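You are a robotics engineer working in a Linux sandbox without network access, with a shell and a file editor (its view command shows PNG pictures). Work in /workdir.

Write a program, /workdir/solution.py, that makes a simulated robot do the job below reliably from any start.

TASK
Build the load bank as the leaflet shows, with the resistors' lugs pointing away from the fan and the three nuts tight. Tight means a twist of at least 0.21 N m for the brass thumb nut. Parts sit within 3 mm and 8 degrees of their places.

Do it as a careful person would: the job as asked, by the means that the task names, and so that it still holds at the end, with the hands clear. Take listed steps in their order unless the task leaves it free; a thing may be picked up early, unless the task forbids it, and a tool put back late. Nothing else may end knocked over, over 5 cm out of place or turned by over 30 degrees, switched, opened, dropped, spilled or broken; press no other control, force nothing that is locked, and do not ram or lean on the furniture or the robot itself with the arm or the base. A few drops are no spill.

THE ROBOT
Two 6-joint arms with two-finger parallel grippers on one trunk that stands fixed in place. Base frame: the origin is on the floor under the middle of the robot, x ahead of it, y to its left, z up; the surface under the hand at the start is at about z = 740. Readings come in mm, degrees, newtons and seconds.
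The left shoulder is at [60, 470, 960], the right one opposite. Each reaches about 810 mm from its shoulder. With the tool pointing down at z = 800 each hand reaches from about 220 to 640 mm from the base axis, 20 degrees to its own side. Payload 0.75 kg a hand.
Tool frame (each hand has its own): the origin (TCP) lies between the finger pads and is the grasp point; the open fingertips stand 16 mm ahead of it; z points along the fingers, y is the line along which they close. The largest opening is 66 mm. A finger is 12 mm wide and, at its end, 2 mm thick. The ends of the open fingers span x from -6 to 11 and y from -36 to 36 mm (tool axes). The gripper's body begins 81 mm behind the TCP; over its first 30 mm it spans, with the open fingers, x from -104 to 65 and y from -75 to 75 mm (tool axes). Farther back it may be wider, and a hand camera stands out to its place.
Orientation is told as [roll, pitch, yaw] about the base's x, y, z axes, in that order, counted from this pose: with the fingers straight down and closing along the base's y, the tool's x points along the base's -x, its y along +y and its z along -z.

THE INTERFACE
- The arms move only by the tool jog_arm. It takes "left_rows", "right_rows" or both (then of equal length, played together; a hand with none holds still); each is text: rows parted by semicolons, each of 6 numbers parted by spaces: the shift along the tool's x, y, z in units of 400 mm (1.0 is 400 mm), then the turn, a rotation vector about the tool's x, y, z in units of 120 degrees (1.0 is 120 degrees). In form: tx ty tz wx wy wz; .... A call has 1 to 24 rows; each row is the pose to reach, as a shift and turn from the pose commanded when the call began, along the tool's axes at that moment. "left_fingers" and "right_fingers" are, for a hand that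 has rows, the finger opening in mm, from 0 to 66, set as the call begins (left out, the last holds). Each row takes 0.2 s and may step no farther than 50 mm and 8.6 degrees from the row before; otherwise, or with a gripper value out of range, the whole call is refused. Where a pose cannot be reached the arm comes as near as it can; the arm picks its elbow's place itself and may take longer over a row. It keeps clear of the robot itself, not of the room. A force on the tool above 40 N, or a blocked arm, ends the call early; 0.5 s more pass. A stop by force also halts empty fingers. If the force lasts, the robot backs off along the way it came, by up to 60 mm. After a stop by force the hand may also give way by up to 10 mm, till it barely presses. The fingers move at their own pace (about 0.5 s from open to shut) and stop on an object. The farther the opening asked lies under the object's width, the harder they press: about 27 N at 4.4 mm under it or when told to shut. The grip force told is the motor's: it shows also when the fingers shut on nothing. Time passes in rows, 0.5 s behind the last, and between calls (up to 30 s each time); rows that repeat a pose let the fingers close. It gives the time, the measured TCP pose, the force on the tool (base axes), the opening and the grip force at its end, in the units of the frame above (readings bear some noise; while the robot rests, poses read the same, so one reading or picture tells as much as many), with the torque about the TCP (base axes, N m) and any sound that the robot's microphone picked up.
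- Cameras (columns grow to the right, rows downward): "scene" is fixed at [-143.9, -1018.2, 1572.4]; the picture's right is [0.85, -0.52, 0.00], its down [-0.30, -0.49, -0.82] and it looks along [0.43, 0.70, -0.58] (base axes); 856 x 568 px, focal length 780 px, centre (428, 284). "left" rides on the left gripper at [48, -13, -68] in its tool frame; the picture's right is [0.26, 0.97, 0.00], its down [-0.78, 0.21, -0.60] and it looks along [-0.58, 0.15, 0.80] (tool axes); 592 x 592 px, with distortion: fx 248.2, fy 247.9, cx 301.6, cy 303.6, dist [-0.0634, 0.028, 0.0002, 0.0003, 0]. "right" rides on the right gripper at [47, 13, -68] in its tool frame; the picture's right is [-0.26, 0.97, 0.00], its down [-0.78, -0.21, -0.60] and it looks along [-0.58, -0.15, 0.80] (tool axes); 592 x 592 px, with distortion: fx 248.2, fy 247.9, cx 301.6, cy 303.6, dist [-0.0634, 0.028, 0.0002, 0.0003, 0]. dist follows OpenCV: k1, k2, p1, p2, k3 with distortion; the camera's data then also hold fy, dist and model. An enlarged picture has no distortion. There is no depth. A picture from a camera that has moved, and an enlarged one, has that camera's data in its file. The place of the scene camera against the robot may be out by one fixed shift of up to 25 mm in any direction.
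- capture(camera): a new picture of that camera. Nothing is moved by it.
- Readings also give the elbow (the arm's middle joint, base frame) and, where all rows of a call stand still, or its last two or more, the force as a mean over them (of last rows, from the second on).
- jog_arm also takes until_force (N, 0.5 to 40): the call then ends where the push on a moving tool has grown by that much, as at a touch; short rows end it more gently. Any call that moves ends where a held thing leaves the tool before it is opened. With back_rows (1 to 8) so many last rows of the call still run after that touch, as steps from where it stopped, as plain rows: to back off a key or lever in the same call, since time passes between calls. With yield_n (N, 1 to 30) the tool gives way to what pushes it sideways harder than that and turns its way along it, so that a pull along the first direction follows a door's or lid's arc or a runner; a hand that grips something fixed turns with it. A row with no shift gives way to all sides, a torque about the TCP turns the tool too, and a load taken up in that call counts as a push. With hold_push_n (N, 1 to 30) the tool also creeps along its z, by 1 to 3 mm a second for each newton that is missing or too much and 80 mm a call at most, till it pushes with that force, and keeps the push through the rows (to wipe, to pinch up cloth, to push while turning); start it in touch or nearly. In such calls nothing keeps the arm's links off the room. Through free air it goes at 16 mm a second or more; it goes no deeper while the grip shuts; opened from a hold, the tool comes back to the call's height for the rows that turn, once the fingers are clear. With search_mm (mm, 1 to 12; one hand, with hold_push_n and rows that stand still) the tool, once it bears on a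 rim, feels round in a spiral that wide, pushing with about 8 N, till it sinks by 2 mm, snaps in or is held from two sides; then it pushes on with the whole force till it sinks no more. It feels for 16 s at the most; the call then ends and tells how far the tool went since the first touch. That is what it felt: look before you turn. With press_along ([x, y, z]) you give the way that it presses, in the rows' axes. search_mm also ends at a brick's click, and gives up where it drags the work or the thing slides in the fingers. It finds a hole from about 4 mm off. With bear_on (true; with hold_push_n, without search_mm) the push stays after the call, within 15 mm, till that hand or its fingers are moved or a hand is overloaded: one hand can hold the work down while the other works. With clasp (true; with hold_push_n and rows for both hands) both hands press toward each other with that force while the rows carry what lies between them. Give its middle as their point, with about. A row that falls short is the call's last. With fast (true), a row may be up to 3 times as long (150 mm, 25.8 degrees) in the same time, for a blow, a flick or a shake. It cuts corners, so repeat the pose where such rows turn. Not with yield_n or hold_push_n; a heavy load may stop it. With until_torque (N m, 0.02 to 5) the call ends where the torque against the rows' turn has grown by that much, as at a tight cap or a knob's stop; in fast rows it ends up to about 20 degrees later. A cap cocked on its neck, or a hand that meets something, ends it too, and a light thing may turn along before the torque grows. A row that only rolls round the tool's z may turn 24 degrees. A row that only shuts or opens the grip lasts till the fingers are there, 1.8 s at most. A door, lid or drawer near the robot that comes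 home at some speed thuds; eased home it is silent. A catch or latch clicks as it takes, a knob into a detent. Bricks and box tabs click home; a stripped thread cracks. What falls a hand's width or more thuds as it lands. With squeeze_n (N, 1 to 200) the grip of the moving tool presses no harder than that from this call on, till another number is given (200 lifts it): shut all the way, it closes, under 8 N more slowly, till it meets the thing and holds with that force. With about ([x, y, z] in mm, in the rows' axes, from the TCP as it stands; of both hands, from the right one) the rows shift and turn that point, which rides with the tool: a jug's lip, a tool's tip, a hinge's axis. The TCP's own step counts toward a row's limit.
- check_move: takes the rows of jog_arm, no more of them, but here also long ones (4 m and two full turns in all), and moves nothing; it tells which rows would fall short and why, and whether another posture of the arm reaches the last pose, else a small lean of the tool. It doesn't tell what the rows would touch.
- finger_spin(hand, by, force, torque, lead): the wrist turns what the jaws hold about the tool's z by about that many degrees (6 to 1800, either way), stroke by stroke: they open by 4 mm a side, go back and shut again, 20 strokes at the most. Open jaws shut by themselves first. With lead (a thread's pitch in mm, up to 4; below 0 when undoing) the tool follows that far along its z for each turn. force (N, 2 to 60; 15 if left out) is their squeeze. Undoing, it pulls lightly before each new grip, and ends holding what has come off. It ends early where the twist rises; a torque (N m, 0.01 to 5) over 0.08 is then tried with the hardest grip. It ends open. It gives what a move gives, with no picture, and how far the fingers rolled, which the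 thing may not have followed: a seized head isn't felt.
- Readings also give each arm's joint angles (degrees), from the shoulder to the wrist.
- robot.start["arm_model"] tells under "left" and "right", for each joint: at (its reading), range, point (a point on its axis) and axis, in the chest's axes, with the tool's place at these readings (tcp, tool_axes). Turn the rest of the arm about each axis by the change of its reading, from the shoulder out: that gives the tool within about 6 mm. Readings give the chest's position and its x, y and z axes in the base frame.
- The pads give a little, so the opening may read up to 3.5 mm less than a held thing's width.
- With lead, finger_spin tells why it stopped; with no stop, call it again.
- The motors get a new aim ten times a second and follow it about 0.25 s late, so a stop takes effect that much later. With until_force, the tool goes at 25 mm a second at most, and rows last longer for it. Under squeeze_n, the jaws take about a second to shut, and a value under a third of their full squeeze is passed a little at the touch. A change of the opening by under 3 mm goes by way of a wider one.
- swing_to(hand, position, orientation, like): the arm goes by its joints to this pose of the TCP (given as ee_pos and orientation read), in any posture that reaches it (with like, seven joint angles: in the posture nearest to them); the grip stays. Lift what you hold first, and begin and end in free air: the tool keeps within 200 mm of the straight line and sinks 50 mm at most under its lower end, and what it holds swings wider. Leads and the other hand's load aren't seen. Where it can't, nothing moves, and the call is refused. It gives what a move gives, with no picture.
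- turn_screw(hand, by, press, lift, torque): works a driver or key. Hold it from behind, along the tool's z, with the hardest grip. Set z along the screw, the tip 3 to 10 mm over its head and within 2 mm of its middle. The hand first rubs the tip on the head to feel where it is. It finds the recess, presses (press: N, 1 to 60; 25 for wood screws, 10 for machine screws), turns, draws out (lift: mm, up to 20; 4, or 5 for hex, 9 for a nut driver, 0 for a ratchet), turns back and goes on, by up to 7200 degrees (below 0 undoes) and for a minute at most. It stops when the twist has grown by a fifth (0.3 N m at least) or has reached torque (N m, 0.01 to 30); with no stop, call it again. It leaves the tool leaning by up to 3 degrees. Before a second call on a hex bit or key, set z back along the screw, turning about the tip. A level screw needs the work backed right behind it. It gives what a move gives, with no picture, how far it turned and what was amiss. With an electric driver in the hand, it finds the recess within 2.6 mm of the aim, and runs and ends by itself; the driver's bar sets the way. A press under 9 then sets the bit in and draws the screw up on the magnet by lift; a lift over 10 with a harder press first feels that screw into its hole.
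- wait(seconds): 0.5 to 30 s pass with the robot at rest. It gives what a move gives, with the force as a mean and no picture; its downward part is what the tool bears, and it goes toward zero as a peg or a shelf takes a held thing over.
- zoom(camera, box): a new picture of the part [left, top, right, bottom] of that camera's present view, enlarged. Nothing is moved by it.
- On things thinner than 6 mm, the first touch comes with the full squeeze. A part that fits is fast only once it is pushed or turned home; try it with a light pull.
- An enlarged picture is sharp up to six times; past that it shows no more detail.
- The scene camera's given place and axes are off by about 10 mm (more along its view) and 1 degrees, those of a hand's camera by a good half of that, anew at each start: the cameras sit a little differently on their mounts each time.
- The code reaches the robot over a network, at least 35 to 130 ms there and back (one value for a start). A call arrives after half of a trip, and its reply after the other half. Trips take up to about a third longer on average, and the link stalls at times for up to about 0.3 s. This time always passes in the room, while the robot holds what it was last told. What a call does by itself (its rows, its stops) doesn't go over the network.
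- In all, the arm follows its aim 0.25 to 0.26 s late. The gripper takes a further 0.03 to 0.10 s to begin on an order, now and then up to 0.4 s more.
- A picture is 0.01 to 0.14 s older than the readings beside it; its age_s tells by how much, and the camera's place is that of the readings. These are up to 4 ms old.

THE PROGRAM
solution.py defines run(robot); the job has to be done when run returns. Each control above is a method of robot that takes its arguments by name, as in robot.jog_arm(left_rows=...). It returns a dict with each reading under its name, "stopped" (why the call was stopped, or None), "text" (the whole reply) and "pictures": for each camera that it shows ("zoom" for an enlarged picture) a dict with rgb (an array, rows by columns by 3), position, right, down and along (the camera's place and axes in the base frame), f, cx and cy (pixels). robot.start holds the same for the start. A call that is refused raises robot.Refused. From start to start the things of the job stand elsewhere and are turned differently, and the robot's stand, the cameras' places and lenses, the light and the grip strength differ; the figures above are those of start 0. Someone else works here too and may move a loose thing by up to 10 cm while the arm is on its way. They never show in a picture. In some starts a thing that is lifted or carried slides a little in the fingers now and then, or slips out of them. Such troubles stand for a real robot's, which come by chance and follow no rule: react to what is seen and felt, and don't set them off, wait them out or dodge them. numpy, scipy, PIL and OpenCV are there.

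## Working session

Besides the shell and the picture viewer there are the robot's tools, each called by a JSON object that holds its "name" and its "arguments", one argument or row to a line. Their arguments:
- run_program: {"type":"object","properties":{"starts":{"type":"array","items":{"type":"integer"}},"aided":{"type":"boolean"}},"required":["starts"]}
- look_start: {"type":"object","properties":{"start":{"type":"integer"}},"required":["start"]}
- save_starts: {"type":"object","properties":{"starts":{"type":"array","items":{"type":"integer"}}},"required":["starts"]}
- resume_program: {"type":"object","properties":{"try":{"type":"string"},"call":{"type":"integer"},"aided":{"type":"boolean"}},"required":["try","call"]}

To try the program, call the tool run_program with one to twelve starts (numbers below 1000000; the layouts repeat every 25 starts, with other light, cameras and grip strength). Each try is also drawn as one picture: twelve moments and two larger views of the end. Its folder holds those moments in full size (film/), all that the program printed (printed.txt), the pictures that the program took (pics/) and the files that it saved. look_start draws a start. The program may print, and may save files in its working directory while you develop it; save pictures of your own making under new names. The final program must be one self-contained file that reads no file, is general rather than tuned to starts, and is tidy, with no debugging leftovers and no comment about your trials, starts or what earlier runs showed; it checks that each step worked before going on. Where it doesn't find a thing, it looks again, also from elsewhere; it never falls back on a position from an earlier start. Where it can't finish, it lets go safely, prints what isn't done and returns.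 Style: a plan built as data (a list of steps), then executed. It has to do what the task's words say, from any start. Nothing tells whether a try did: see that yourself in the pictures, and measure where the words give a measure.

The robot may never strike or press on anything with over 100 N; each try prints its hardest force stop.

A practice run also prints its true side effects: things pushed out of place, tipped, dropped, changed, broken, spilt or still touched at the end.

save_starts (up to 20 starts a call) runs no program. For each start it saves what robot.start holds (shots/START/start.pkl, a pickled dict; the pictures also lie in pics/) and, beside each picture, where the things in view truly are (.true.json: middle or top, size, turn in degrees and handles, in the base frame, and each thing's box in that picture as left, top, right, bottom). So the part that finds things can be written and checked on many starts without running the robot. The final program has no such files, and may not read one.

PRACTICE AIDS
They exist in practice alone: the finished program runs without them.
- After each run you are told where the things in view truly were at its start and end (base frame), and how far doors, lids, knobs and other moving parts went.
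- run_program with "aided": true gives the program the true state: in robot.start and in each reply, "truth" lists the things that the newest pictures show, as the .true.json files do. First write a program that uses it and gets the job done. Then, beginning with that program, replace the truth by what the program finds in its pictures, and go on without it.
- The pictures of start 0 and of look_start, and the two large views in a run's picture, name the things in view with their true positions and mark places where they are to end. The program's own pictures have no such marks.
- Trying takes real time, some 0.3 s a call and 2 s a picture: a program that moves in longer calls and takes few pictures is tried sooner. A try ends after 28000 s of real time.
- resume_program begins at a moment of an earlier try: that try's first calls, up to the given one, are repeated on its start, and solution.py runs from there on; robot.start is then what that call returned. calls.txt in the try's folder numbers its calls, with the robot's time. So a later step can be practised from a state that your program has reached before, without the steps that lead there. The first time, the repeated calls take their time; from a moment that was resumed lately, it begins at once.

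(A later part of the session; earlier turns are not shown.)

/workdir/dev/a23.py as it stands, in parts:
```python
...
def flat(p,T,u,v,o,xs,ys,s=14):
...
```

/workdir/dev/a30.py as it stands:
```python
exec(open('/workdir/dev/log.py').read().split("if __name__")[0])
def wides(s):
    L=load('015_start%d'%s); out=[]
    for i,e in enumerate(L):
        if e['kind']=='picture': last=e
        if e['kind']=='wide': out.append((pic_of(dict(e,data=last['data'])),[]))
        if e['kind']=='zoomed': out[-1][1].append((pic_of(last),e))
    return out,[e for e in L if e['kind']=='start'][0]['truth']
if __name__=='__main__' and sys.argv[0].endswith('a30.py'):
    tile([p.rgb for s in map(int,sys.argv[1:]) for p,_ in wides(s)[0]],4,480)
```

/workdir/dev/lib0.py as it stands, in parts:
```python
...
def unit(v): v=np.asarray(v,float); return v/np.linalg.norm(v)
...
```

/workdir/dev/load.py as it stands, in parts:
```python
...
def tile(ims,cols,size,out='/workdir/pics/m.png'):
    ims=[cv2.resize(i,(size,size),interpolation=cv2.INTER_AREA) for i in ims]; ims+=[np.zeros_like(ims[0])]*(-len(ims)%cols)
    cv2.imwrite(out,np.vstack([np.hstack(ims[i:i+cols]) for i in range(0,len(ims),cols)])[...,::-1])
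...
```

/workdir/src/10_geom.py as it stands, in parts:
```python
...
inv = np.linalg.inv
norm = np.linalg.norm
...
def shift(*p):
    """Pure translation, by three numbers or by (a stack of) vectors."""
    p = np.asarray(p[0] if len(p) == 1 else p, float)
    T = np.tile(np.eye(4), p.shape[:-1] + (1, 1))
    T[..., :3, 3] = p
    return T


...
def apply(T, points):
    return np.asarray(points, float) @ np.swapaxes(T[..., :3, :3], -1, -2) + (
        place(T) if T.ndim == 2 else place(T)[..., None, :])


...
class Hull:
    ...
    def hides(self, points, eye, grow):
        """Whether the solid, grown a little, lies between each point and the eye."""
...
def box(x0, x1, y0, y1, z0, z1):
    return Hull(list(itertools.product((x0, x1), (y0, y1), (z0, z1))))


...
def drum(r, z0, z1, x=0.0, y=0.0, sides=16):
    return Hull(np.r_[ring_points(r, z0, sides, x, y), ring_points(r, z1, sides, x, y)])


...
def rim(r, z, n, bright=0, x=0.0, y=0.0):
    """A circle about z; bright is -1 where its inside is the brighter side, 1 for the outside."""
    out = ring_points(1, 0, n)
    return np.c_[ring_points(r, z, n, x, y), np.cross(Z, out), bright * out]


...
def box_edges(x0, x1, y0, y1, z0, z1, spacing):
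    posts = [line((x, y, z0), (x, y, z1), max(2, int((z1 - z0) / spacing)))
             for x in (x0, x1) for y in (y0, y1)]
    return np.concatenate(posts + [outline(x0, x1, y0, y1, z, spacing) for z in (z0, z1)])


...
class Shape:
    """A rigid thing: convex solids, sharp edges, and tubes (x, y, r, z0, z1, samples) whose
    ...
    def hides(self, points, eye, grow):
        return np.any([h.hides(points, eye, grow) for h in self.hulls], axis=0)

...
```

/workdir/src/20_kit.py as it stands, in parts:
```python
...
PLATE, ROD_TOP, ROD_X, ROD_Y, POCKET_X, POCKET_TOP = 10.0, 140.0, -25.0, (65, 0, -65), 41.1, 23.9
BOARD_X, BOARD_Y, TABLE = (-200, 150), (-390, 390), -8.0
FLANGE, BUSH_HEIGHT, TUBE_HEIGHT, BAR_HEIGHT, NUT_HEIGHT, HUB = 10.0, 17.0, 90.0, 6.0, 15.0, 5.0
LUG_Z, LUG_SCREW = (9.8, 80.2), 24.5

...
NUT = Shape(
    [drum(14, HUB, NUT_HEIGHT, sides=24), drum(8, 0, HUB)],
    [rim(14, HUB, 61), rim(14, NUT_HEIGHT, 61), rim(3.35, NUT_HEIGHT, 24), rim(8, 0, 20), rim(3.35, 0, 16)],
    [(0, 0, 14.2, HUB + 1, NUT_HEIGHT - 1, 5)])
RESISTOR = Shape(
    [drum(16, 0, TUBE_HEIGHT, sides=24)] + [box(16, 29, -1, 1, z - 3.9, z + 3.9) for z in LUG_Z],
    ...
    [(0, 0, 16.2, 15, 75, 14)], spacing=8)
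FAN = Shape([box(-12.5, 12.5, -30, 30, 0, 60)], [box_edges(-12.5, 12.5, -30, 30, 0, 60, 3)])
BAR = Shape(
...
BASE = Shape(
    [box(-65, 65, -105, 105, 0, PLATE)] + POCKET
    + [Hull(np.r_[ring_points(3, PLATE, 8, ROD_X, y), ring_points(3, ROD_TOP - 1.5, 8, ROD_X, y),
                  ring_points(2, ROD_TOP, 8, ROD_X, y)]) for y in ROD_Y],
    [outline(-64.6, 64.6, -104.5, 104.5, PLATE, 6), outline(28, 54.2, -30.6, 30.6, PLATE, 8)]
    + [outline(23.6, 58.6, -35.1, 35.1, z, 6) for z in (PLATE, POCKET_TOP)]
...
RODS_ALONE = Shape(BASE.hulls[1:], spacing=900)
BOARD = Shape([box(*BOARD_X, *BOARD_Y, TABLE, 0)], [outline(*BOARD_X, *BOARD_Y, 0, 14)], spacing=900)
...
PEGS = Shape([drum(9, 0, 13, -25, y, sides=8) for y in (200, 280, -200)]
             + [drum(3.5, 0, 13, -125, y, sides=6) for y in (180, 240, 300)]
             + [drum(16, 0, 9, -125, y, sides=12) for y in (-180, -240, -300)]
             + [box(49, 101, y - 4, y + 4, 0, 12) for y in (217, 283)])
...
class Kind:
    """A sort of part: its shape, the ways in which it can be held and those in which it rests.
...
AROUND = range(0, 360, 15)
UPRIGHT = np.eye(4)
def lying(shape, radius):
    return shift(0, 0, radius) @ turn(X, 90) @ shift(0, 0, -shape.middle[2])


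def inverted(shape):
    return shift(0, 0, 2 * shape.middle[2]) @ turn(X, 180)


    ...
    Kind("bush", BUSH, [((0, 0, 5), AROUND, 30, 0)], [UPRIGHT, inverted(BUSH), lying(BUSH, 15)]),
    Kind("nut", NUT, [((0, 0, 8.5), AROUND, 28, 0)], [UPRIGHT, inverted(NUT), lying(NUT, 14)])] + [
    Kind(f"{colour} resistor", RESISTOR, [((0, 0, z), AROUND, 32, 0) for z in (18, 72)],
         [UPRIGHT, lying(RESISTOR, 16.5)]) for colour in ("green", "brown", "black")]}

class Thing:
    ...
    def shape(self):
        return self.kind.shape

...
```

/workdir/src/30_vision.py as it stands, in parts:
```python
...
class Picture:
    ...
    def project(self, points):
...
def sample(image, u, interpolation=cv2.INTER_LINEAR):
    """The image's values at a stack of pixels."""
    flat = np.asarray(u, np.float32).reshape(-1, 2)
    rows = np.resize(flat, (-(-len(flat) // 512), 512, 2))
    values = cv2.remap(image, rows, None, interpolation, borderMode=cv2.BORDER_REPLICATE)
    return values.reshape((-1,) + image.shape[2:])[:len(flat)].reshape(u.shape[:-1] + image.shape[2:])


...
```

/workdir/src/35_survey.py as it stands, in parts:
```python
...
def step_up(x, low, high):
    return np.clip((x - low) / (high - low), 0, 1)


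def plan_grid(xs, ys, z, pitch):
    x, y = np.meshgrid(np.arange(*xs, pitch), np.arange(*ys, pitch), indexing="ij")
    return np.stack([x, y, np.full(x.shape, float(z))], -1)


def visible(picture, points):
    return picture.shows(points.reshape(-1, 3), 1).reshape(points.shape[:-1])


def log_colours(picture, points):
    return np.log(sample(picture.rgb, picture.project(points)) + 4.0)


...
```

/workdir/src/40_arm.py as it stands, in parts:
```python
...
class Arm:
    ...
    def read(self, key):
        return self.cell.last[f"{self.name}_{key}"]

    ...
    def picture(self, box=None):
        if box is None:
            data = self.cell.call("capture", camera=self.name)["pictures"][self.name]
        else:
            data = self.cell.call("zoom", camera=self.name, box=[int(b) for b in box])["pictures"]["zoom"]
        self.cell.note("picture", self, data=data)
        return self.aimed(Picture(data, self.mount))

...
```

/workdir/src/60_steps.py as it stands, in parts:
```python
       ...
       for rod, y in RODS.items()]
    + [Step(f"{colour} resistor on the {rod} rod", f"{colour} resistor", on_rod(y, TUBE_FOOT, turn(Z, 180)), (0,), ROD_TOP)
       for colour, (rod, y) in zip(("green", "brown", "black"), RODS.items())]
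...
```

View /workdir/pics/m.png

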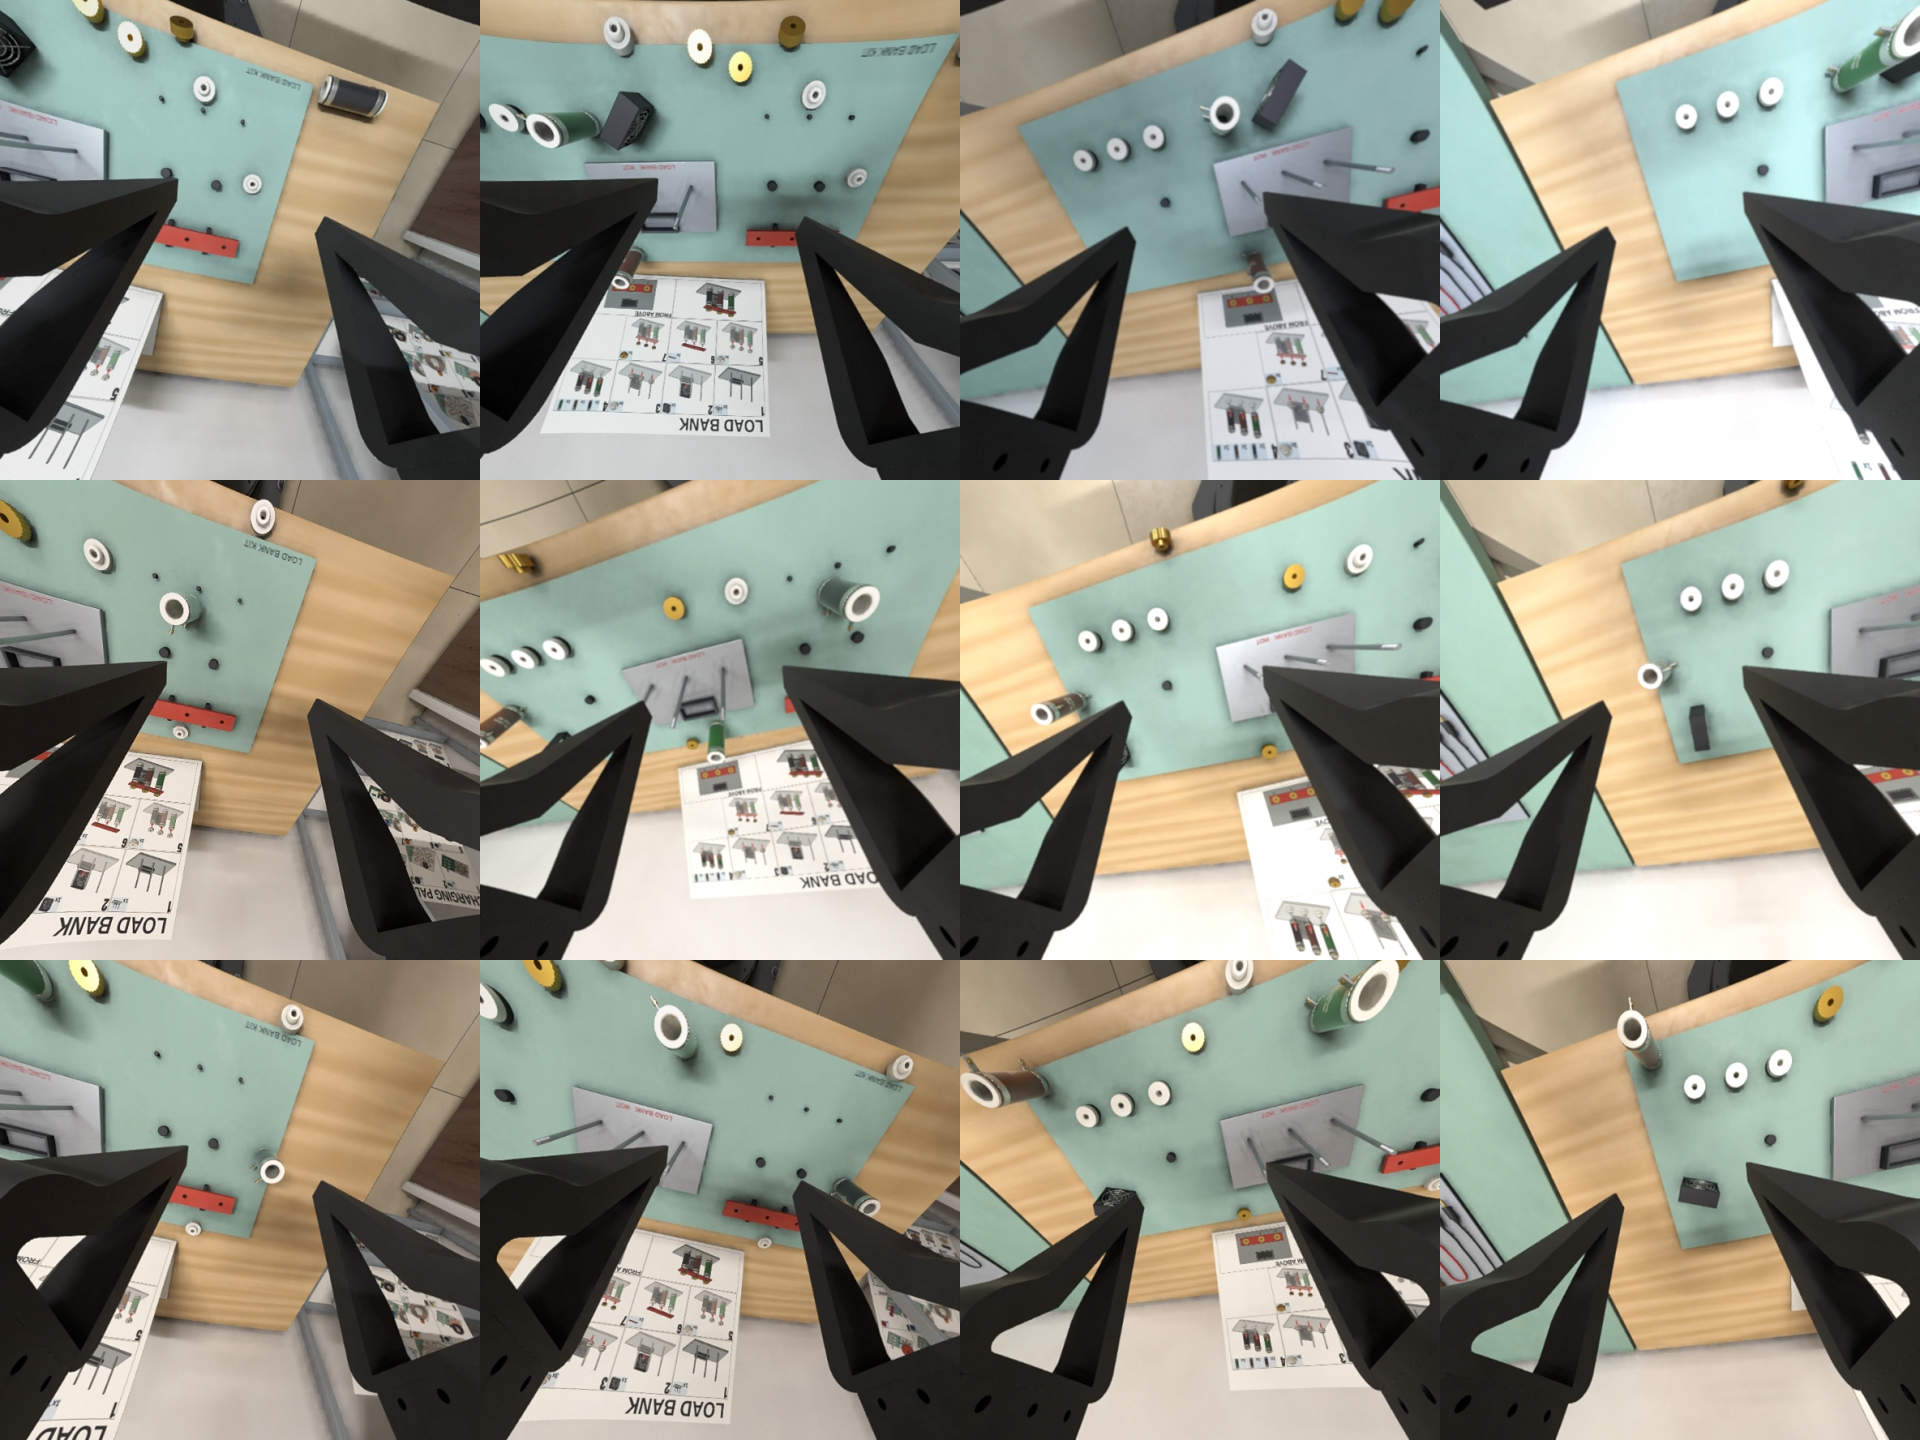

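```bash
cd /workdir; cat > dev/a31.py <<'E'
exec(open('/workdir/dev/a30.py').read().split("\nif __name__")[0])
ims=[]
for s in (11,6,10,2,0,9):
    for p,zs in wides(s)[0]:
        for z,e in zs:
            if 'resistor' in e['name'] or (e['name']in('nut','bush') and abs(e['true'][2,2])<.99): 
                im=z.rgb.copy(); cv2.putText(im,'%d %s'%(s,e['name'][:5]),(8,50),0,1.8,(255,0,255),4); ims.append(im)
print(len(ims)); tile(ims[:54],9,215)
E
python3 dev/a31.py
```

```text
43
```

View /workdir/pics/m.png

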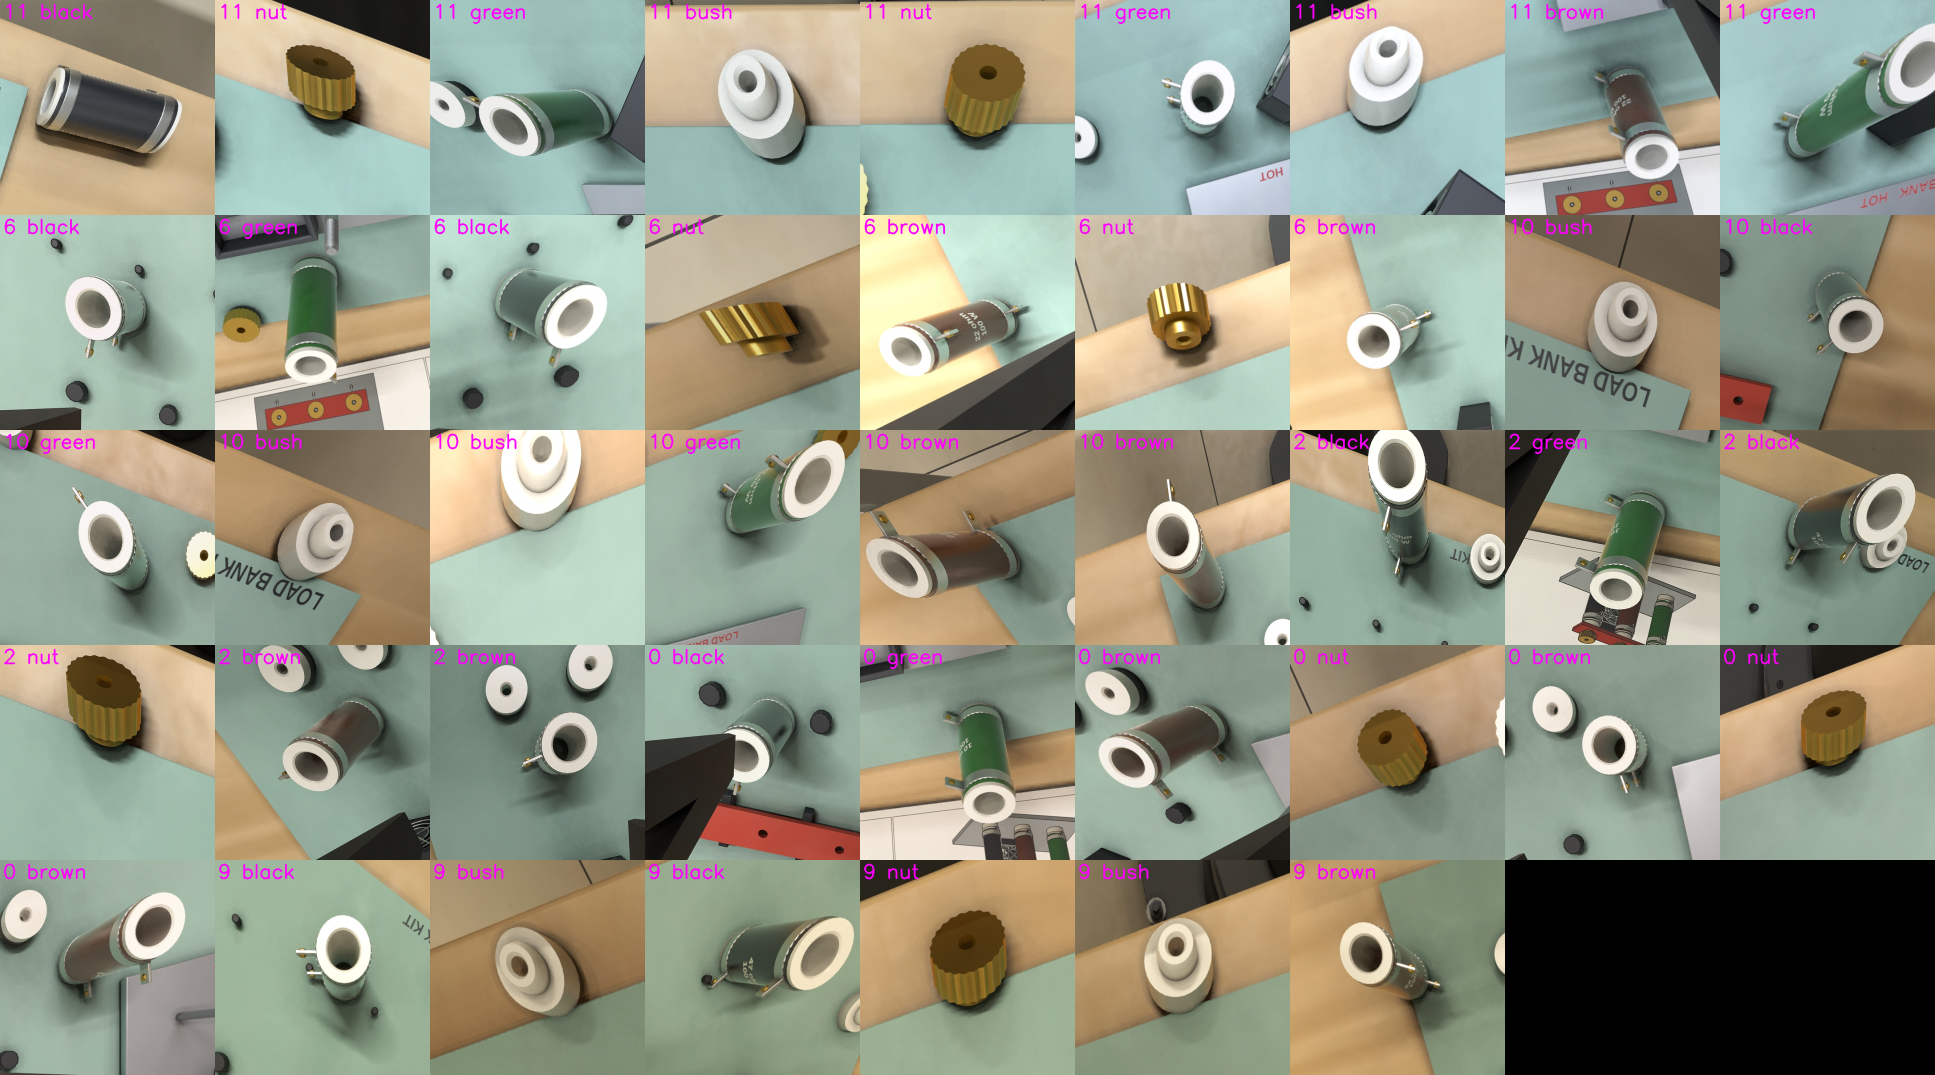

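```bash
cd /workdir; python3 - <<'E'
p='/workdir/src/20_kit.py'; s=open(p).read()
old=s[s.index('RESISTOR = Shape('):s.index('FAN = Shape(')]
new='''TUBE = Shape(
    [drum(16, 0, TUBE_HEIGHT, sides=24)],
    [rim(16, z, 44, -1) for z in (0, TUBE_HEIGHT)] + [rim(9.35, z, 30, 1) for z in (1, TUBE_HEIGHT - 1)]
    + [rim(16.1, z, 24) for z in (2.8, TUBE_HEIGHT - 2.8)]
    + [rim(16.6, z + side * 4.05, 24) for z in LUG_Z for side in (-1, 1)],
    [(0, 0, 16.2, 15, 75, 14)], spacing=8)
LUGS = Shape(TUBE.hulls + [box(16, 29, -1, 1, z - 3.9, z + 3.9) for z in LUG_Z],
             [box_edges(17.5, 29, -1, 1, z - 3.9, z + 3.9, 3.5) for z in LUG_Z], spacing=900)
RESISTOR = Shape(LUGS.hulls, [TUBE.sharp, LUGS.sharp], TUBE.tubes, spacing=8)
'''
s=s.replace(old,new).replace('LUG_Z, LUG_SCREW = (9.8, 80.2), 24.5','LUG_Z = 9.8, 80.2')
s=s.replace('''    Kind("nut", NUT, [((0, 0, 8.5), AROUND, 28, 0)], [UPRIGHT, inverted(NUT), lying(NUT, 14)])] + [
    Kind(f"{colour} resistor", RESISTOR, [((0, 0, z), AROUND, 32, 0) for z in (18, 72)],
         [UPRIGHT, lying(RESISTOR, 16.5)]) for colour in ("green", "brown", "black")]}''','''    Kind("nut", NUT, [((0, 0, 8.5), AROUND, 28, 0)], [UPRIGHT, inverted(NUT), lying(NUT, 14)]),
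    Kind("resistor", RESISTOR, [((0, 0, z), AROUND, 32, 0) for z in (18, 72)],
         [UPRIGHT, lying(RESISTOR, 16.5)])]}''')
open(p,'w').write(s)
p='/workdir/src/60_steps.py'; s=open(p).read()
s=s.replace('f"{colour} resistor", on_rod','"resistor", on_rod')
open(p,'w').write(s)
E
cat >> src/35_survey.py <<'E'


def floor_height(points):
    """Height of the table, board, plate or bar rest that lies under each point."""
    height = np.full(points.shape[:-1], TABLE)
    for hull in [BOARD.hulls[0], BASE.hulls[0], *PEGS.hulls[-2:]]:
        inside = np.all((points[..., :2] > hull.low[:2]) & (points[..., :2] < hull.high[:2]), -1)
        height[inside] = hull.high[2]
    return height


def grounded(shape, T, eye):
    """The pose moved along the line of sight until the shape rests on what is under it."""
    for _ in range(3):
        points = apply(T, shape.points)
        ray = apply(T, shape.middle) - eye
        T = shift(ray * (floor_height(points) - points[:, 2]).max() / ray[2]) @ T
    return T


class PlanView:
    """A picture laid out on the bench: where it shows neither bare ground nor a known thing."""

    PITCH = 2.5

    def __init__(self, picture):
        self.picture = picture
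        self.grid = plan_grid((-229, 178), (-520, 521), 0, self.PITCH)
        height = np.minimum(floor_height(self.grid), PLATE)
        height[(height == PLATE) & (np.abs(self.grid[..., 1]) > 150)] = 0
        self.grid[..., 2] = height
        self.seen = visible(picture, self.grid)
        self.cover(PEGS, UPRIGHT, 3)
        self.cover(RODS_ALONE, UPRIGHT, 3)
        colours = log_colours(picture, self.grid)
        self.odd = np.ones(height.shape)
        for level, tolerance in ((TABLE, 0.17), (0, 0.11), (PLATE, 0.15)):
            here = (height == level) & self.seen
            near = cv2.dilate((height == level).astype(np.uint8), np.ones((5, 5))) > 0
            if here.sum() > 150:
                off = colours - np.median(colours[here], 0)
                light = off.mean(-1)
                odd = np.max([step_up(np.ptp(off, axis=-1), tolerance, 2 * tolerance),
                              step_up(-light, 0.6, 0.9), step_up(light, 0.3, 0.5)], 0)
                self.odd[near] = np.minimum(self.odd, odd)[near]
            else:
                self.seen &= ~near

    def cover(self, shape, T, grow):
        """Takes out what a shape hides."""
        back = inv(T)
        points, eye = apply(back, self.grid.reshape(-1, 3)), apply(back, self.picture.eye)
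        rays = unit(points - eye)
        for hull in shape.hulls:
            near = norm(np.cross((hull.low + hull.high) / 2 - eye, rays), axis=1) < norm(hull.high - hull.low) / 2 + 2 * grow
            self.seen.flat[np.flatnonzero(near)[hull.hides(points[near], eye, grow)]] = False

    def next_spot(self):
        """The middle of the plainest patch that is not accounted for, or None."""
        patches = cv2.GaussianBlur(self.odd * self.seen, (0, 0), 7 / self.PITCH)
        index = np.unravel_index(np.argmax(patches), patches.shape)
        if patches[index] < 0.42:
            return None
        self.seen &= norm(self.grid - self.grid[index], axis=-1) > 15
        return self.grid[index]
E
cat > dev/a32.py <<'E'
exec(open('/workdir/dev/a30.py').read().split("\nif __name__")[0])
ims=[]
for s in map(int,sys.argv[1:]):
    row=[]
    for p,zs in wides(s)[0]:
        t=time.time(); v=PlanView(p); im=np.uint8(sample(p.rgb,p.project(v.grid))*v.seen[...,None]); o=np.uint8(255*v.odd*v.seen+60*~v.seen)[...,None].repeat(3,2)
        n=0
        while (x:=v.next_spot()) is not None: n+=1; cv2.circle(o,(int((x[1]+520)/2.5),int((x[0]+229)/2.5)),2,(255,0,0),-1)
        row.append(np.vstack([im,o])); print(n,end=' ')
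    ims.append(np.hstack(row))
print(time.time()-t); cv2.imwrite('/workdir/pics/m.png',np.vstack(ims)[...,::-1])
E
python3 dev/a32.py 11 6 9 2
```

```text
26 23 14 4 18 21 11 7 16 26 23 6 17 27 12 8 0.11888265609741211
```

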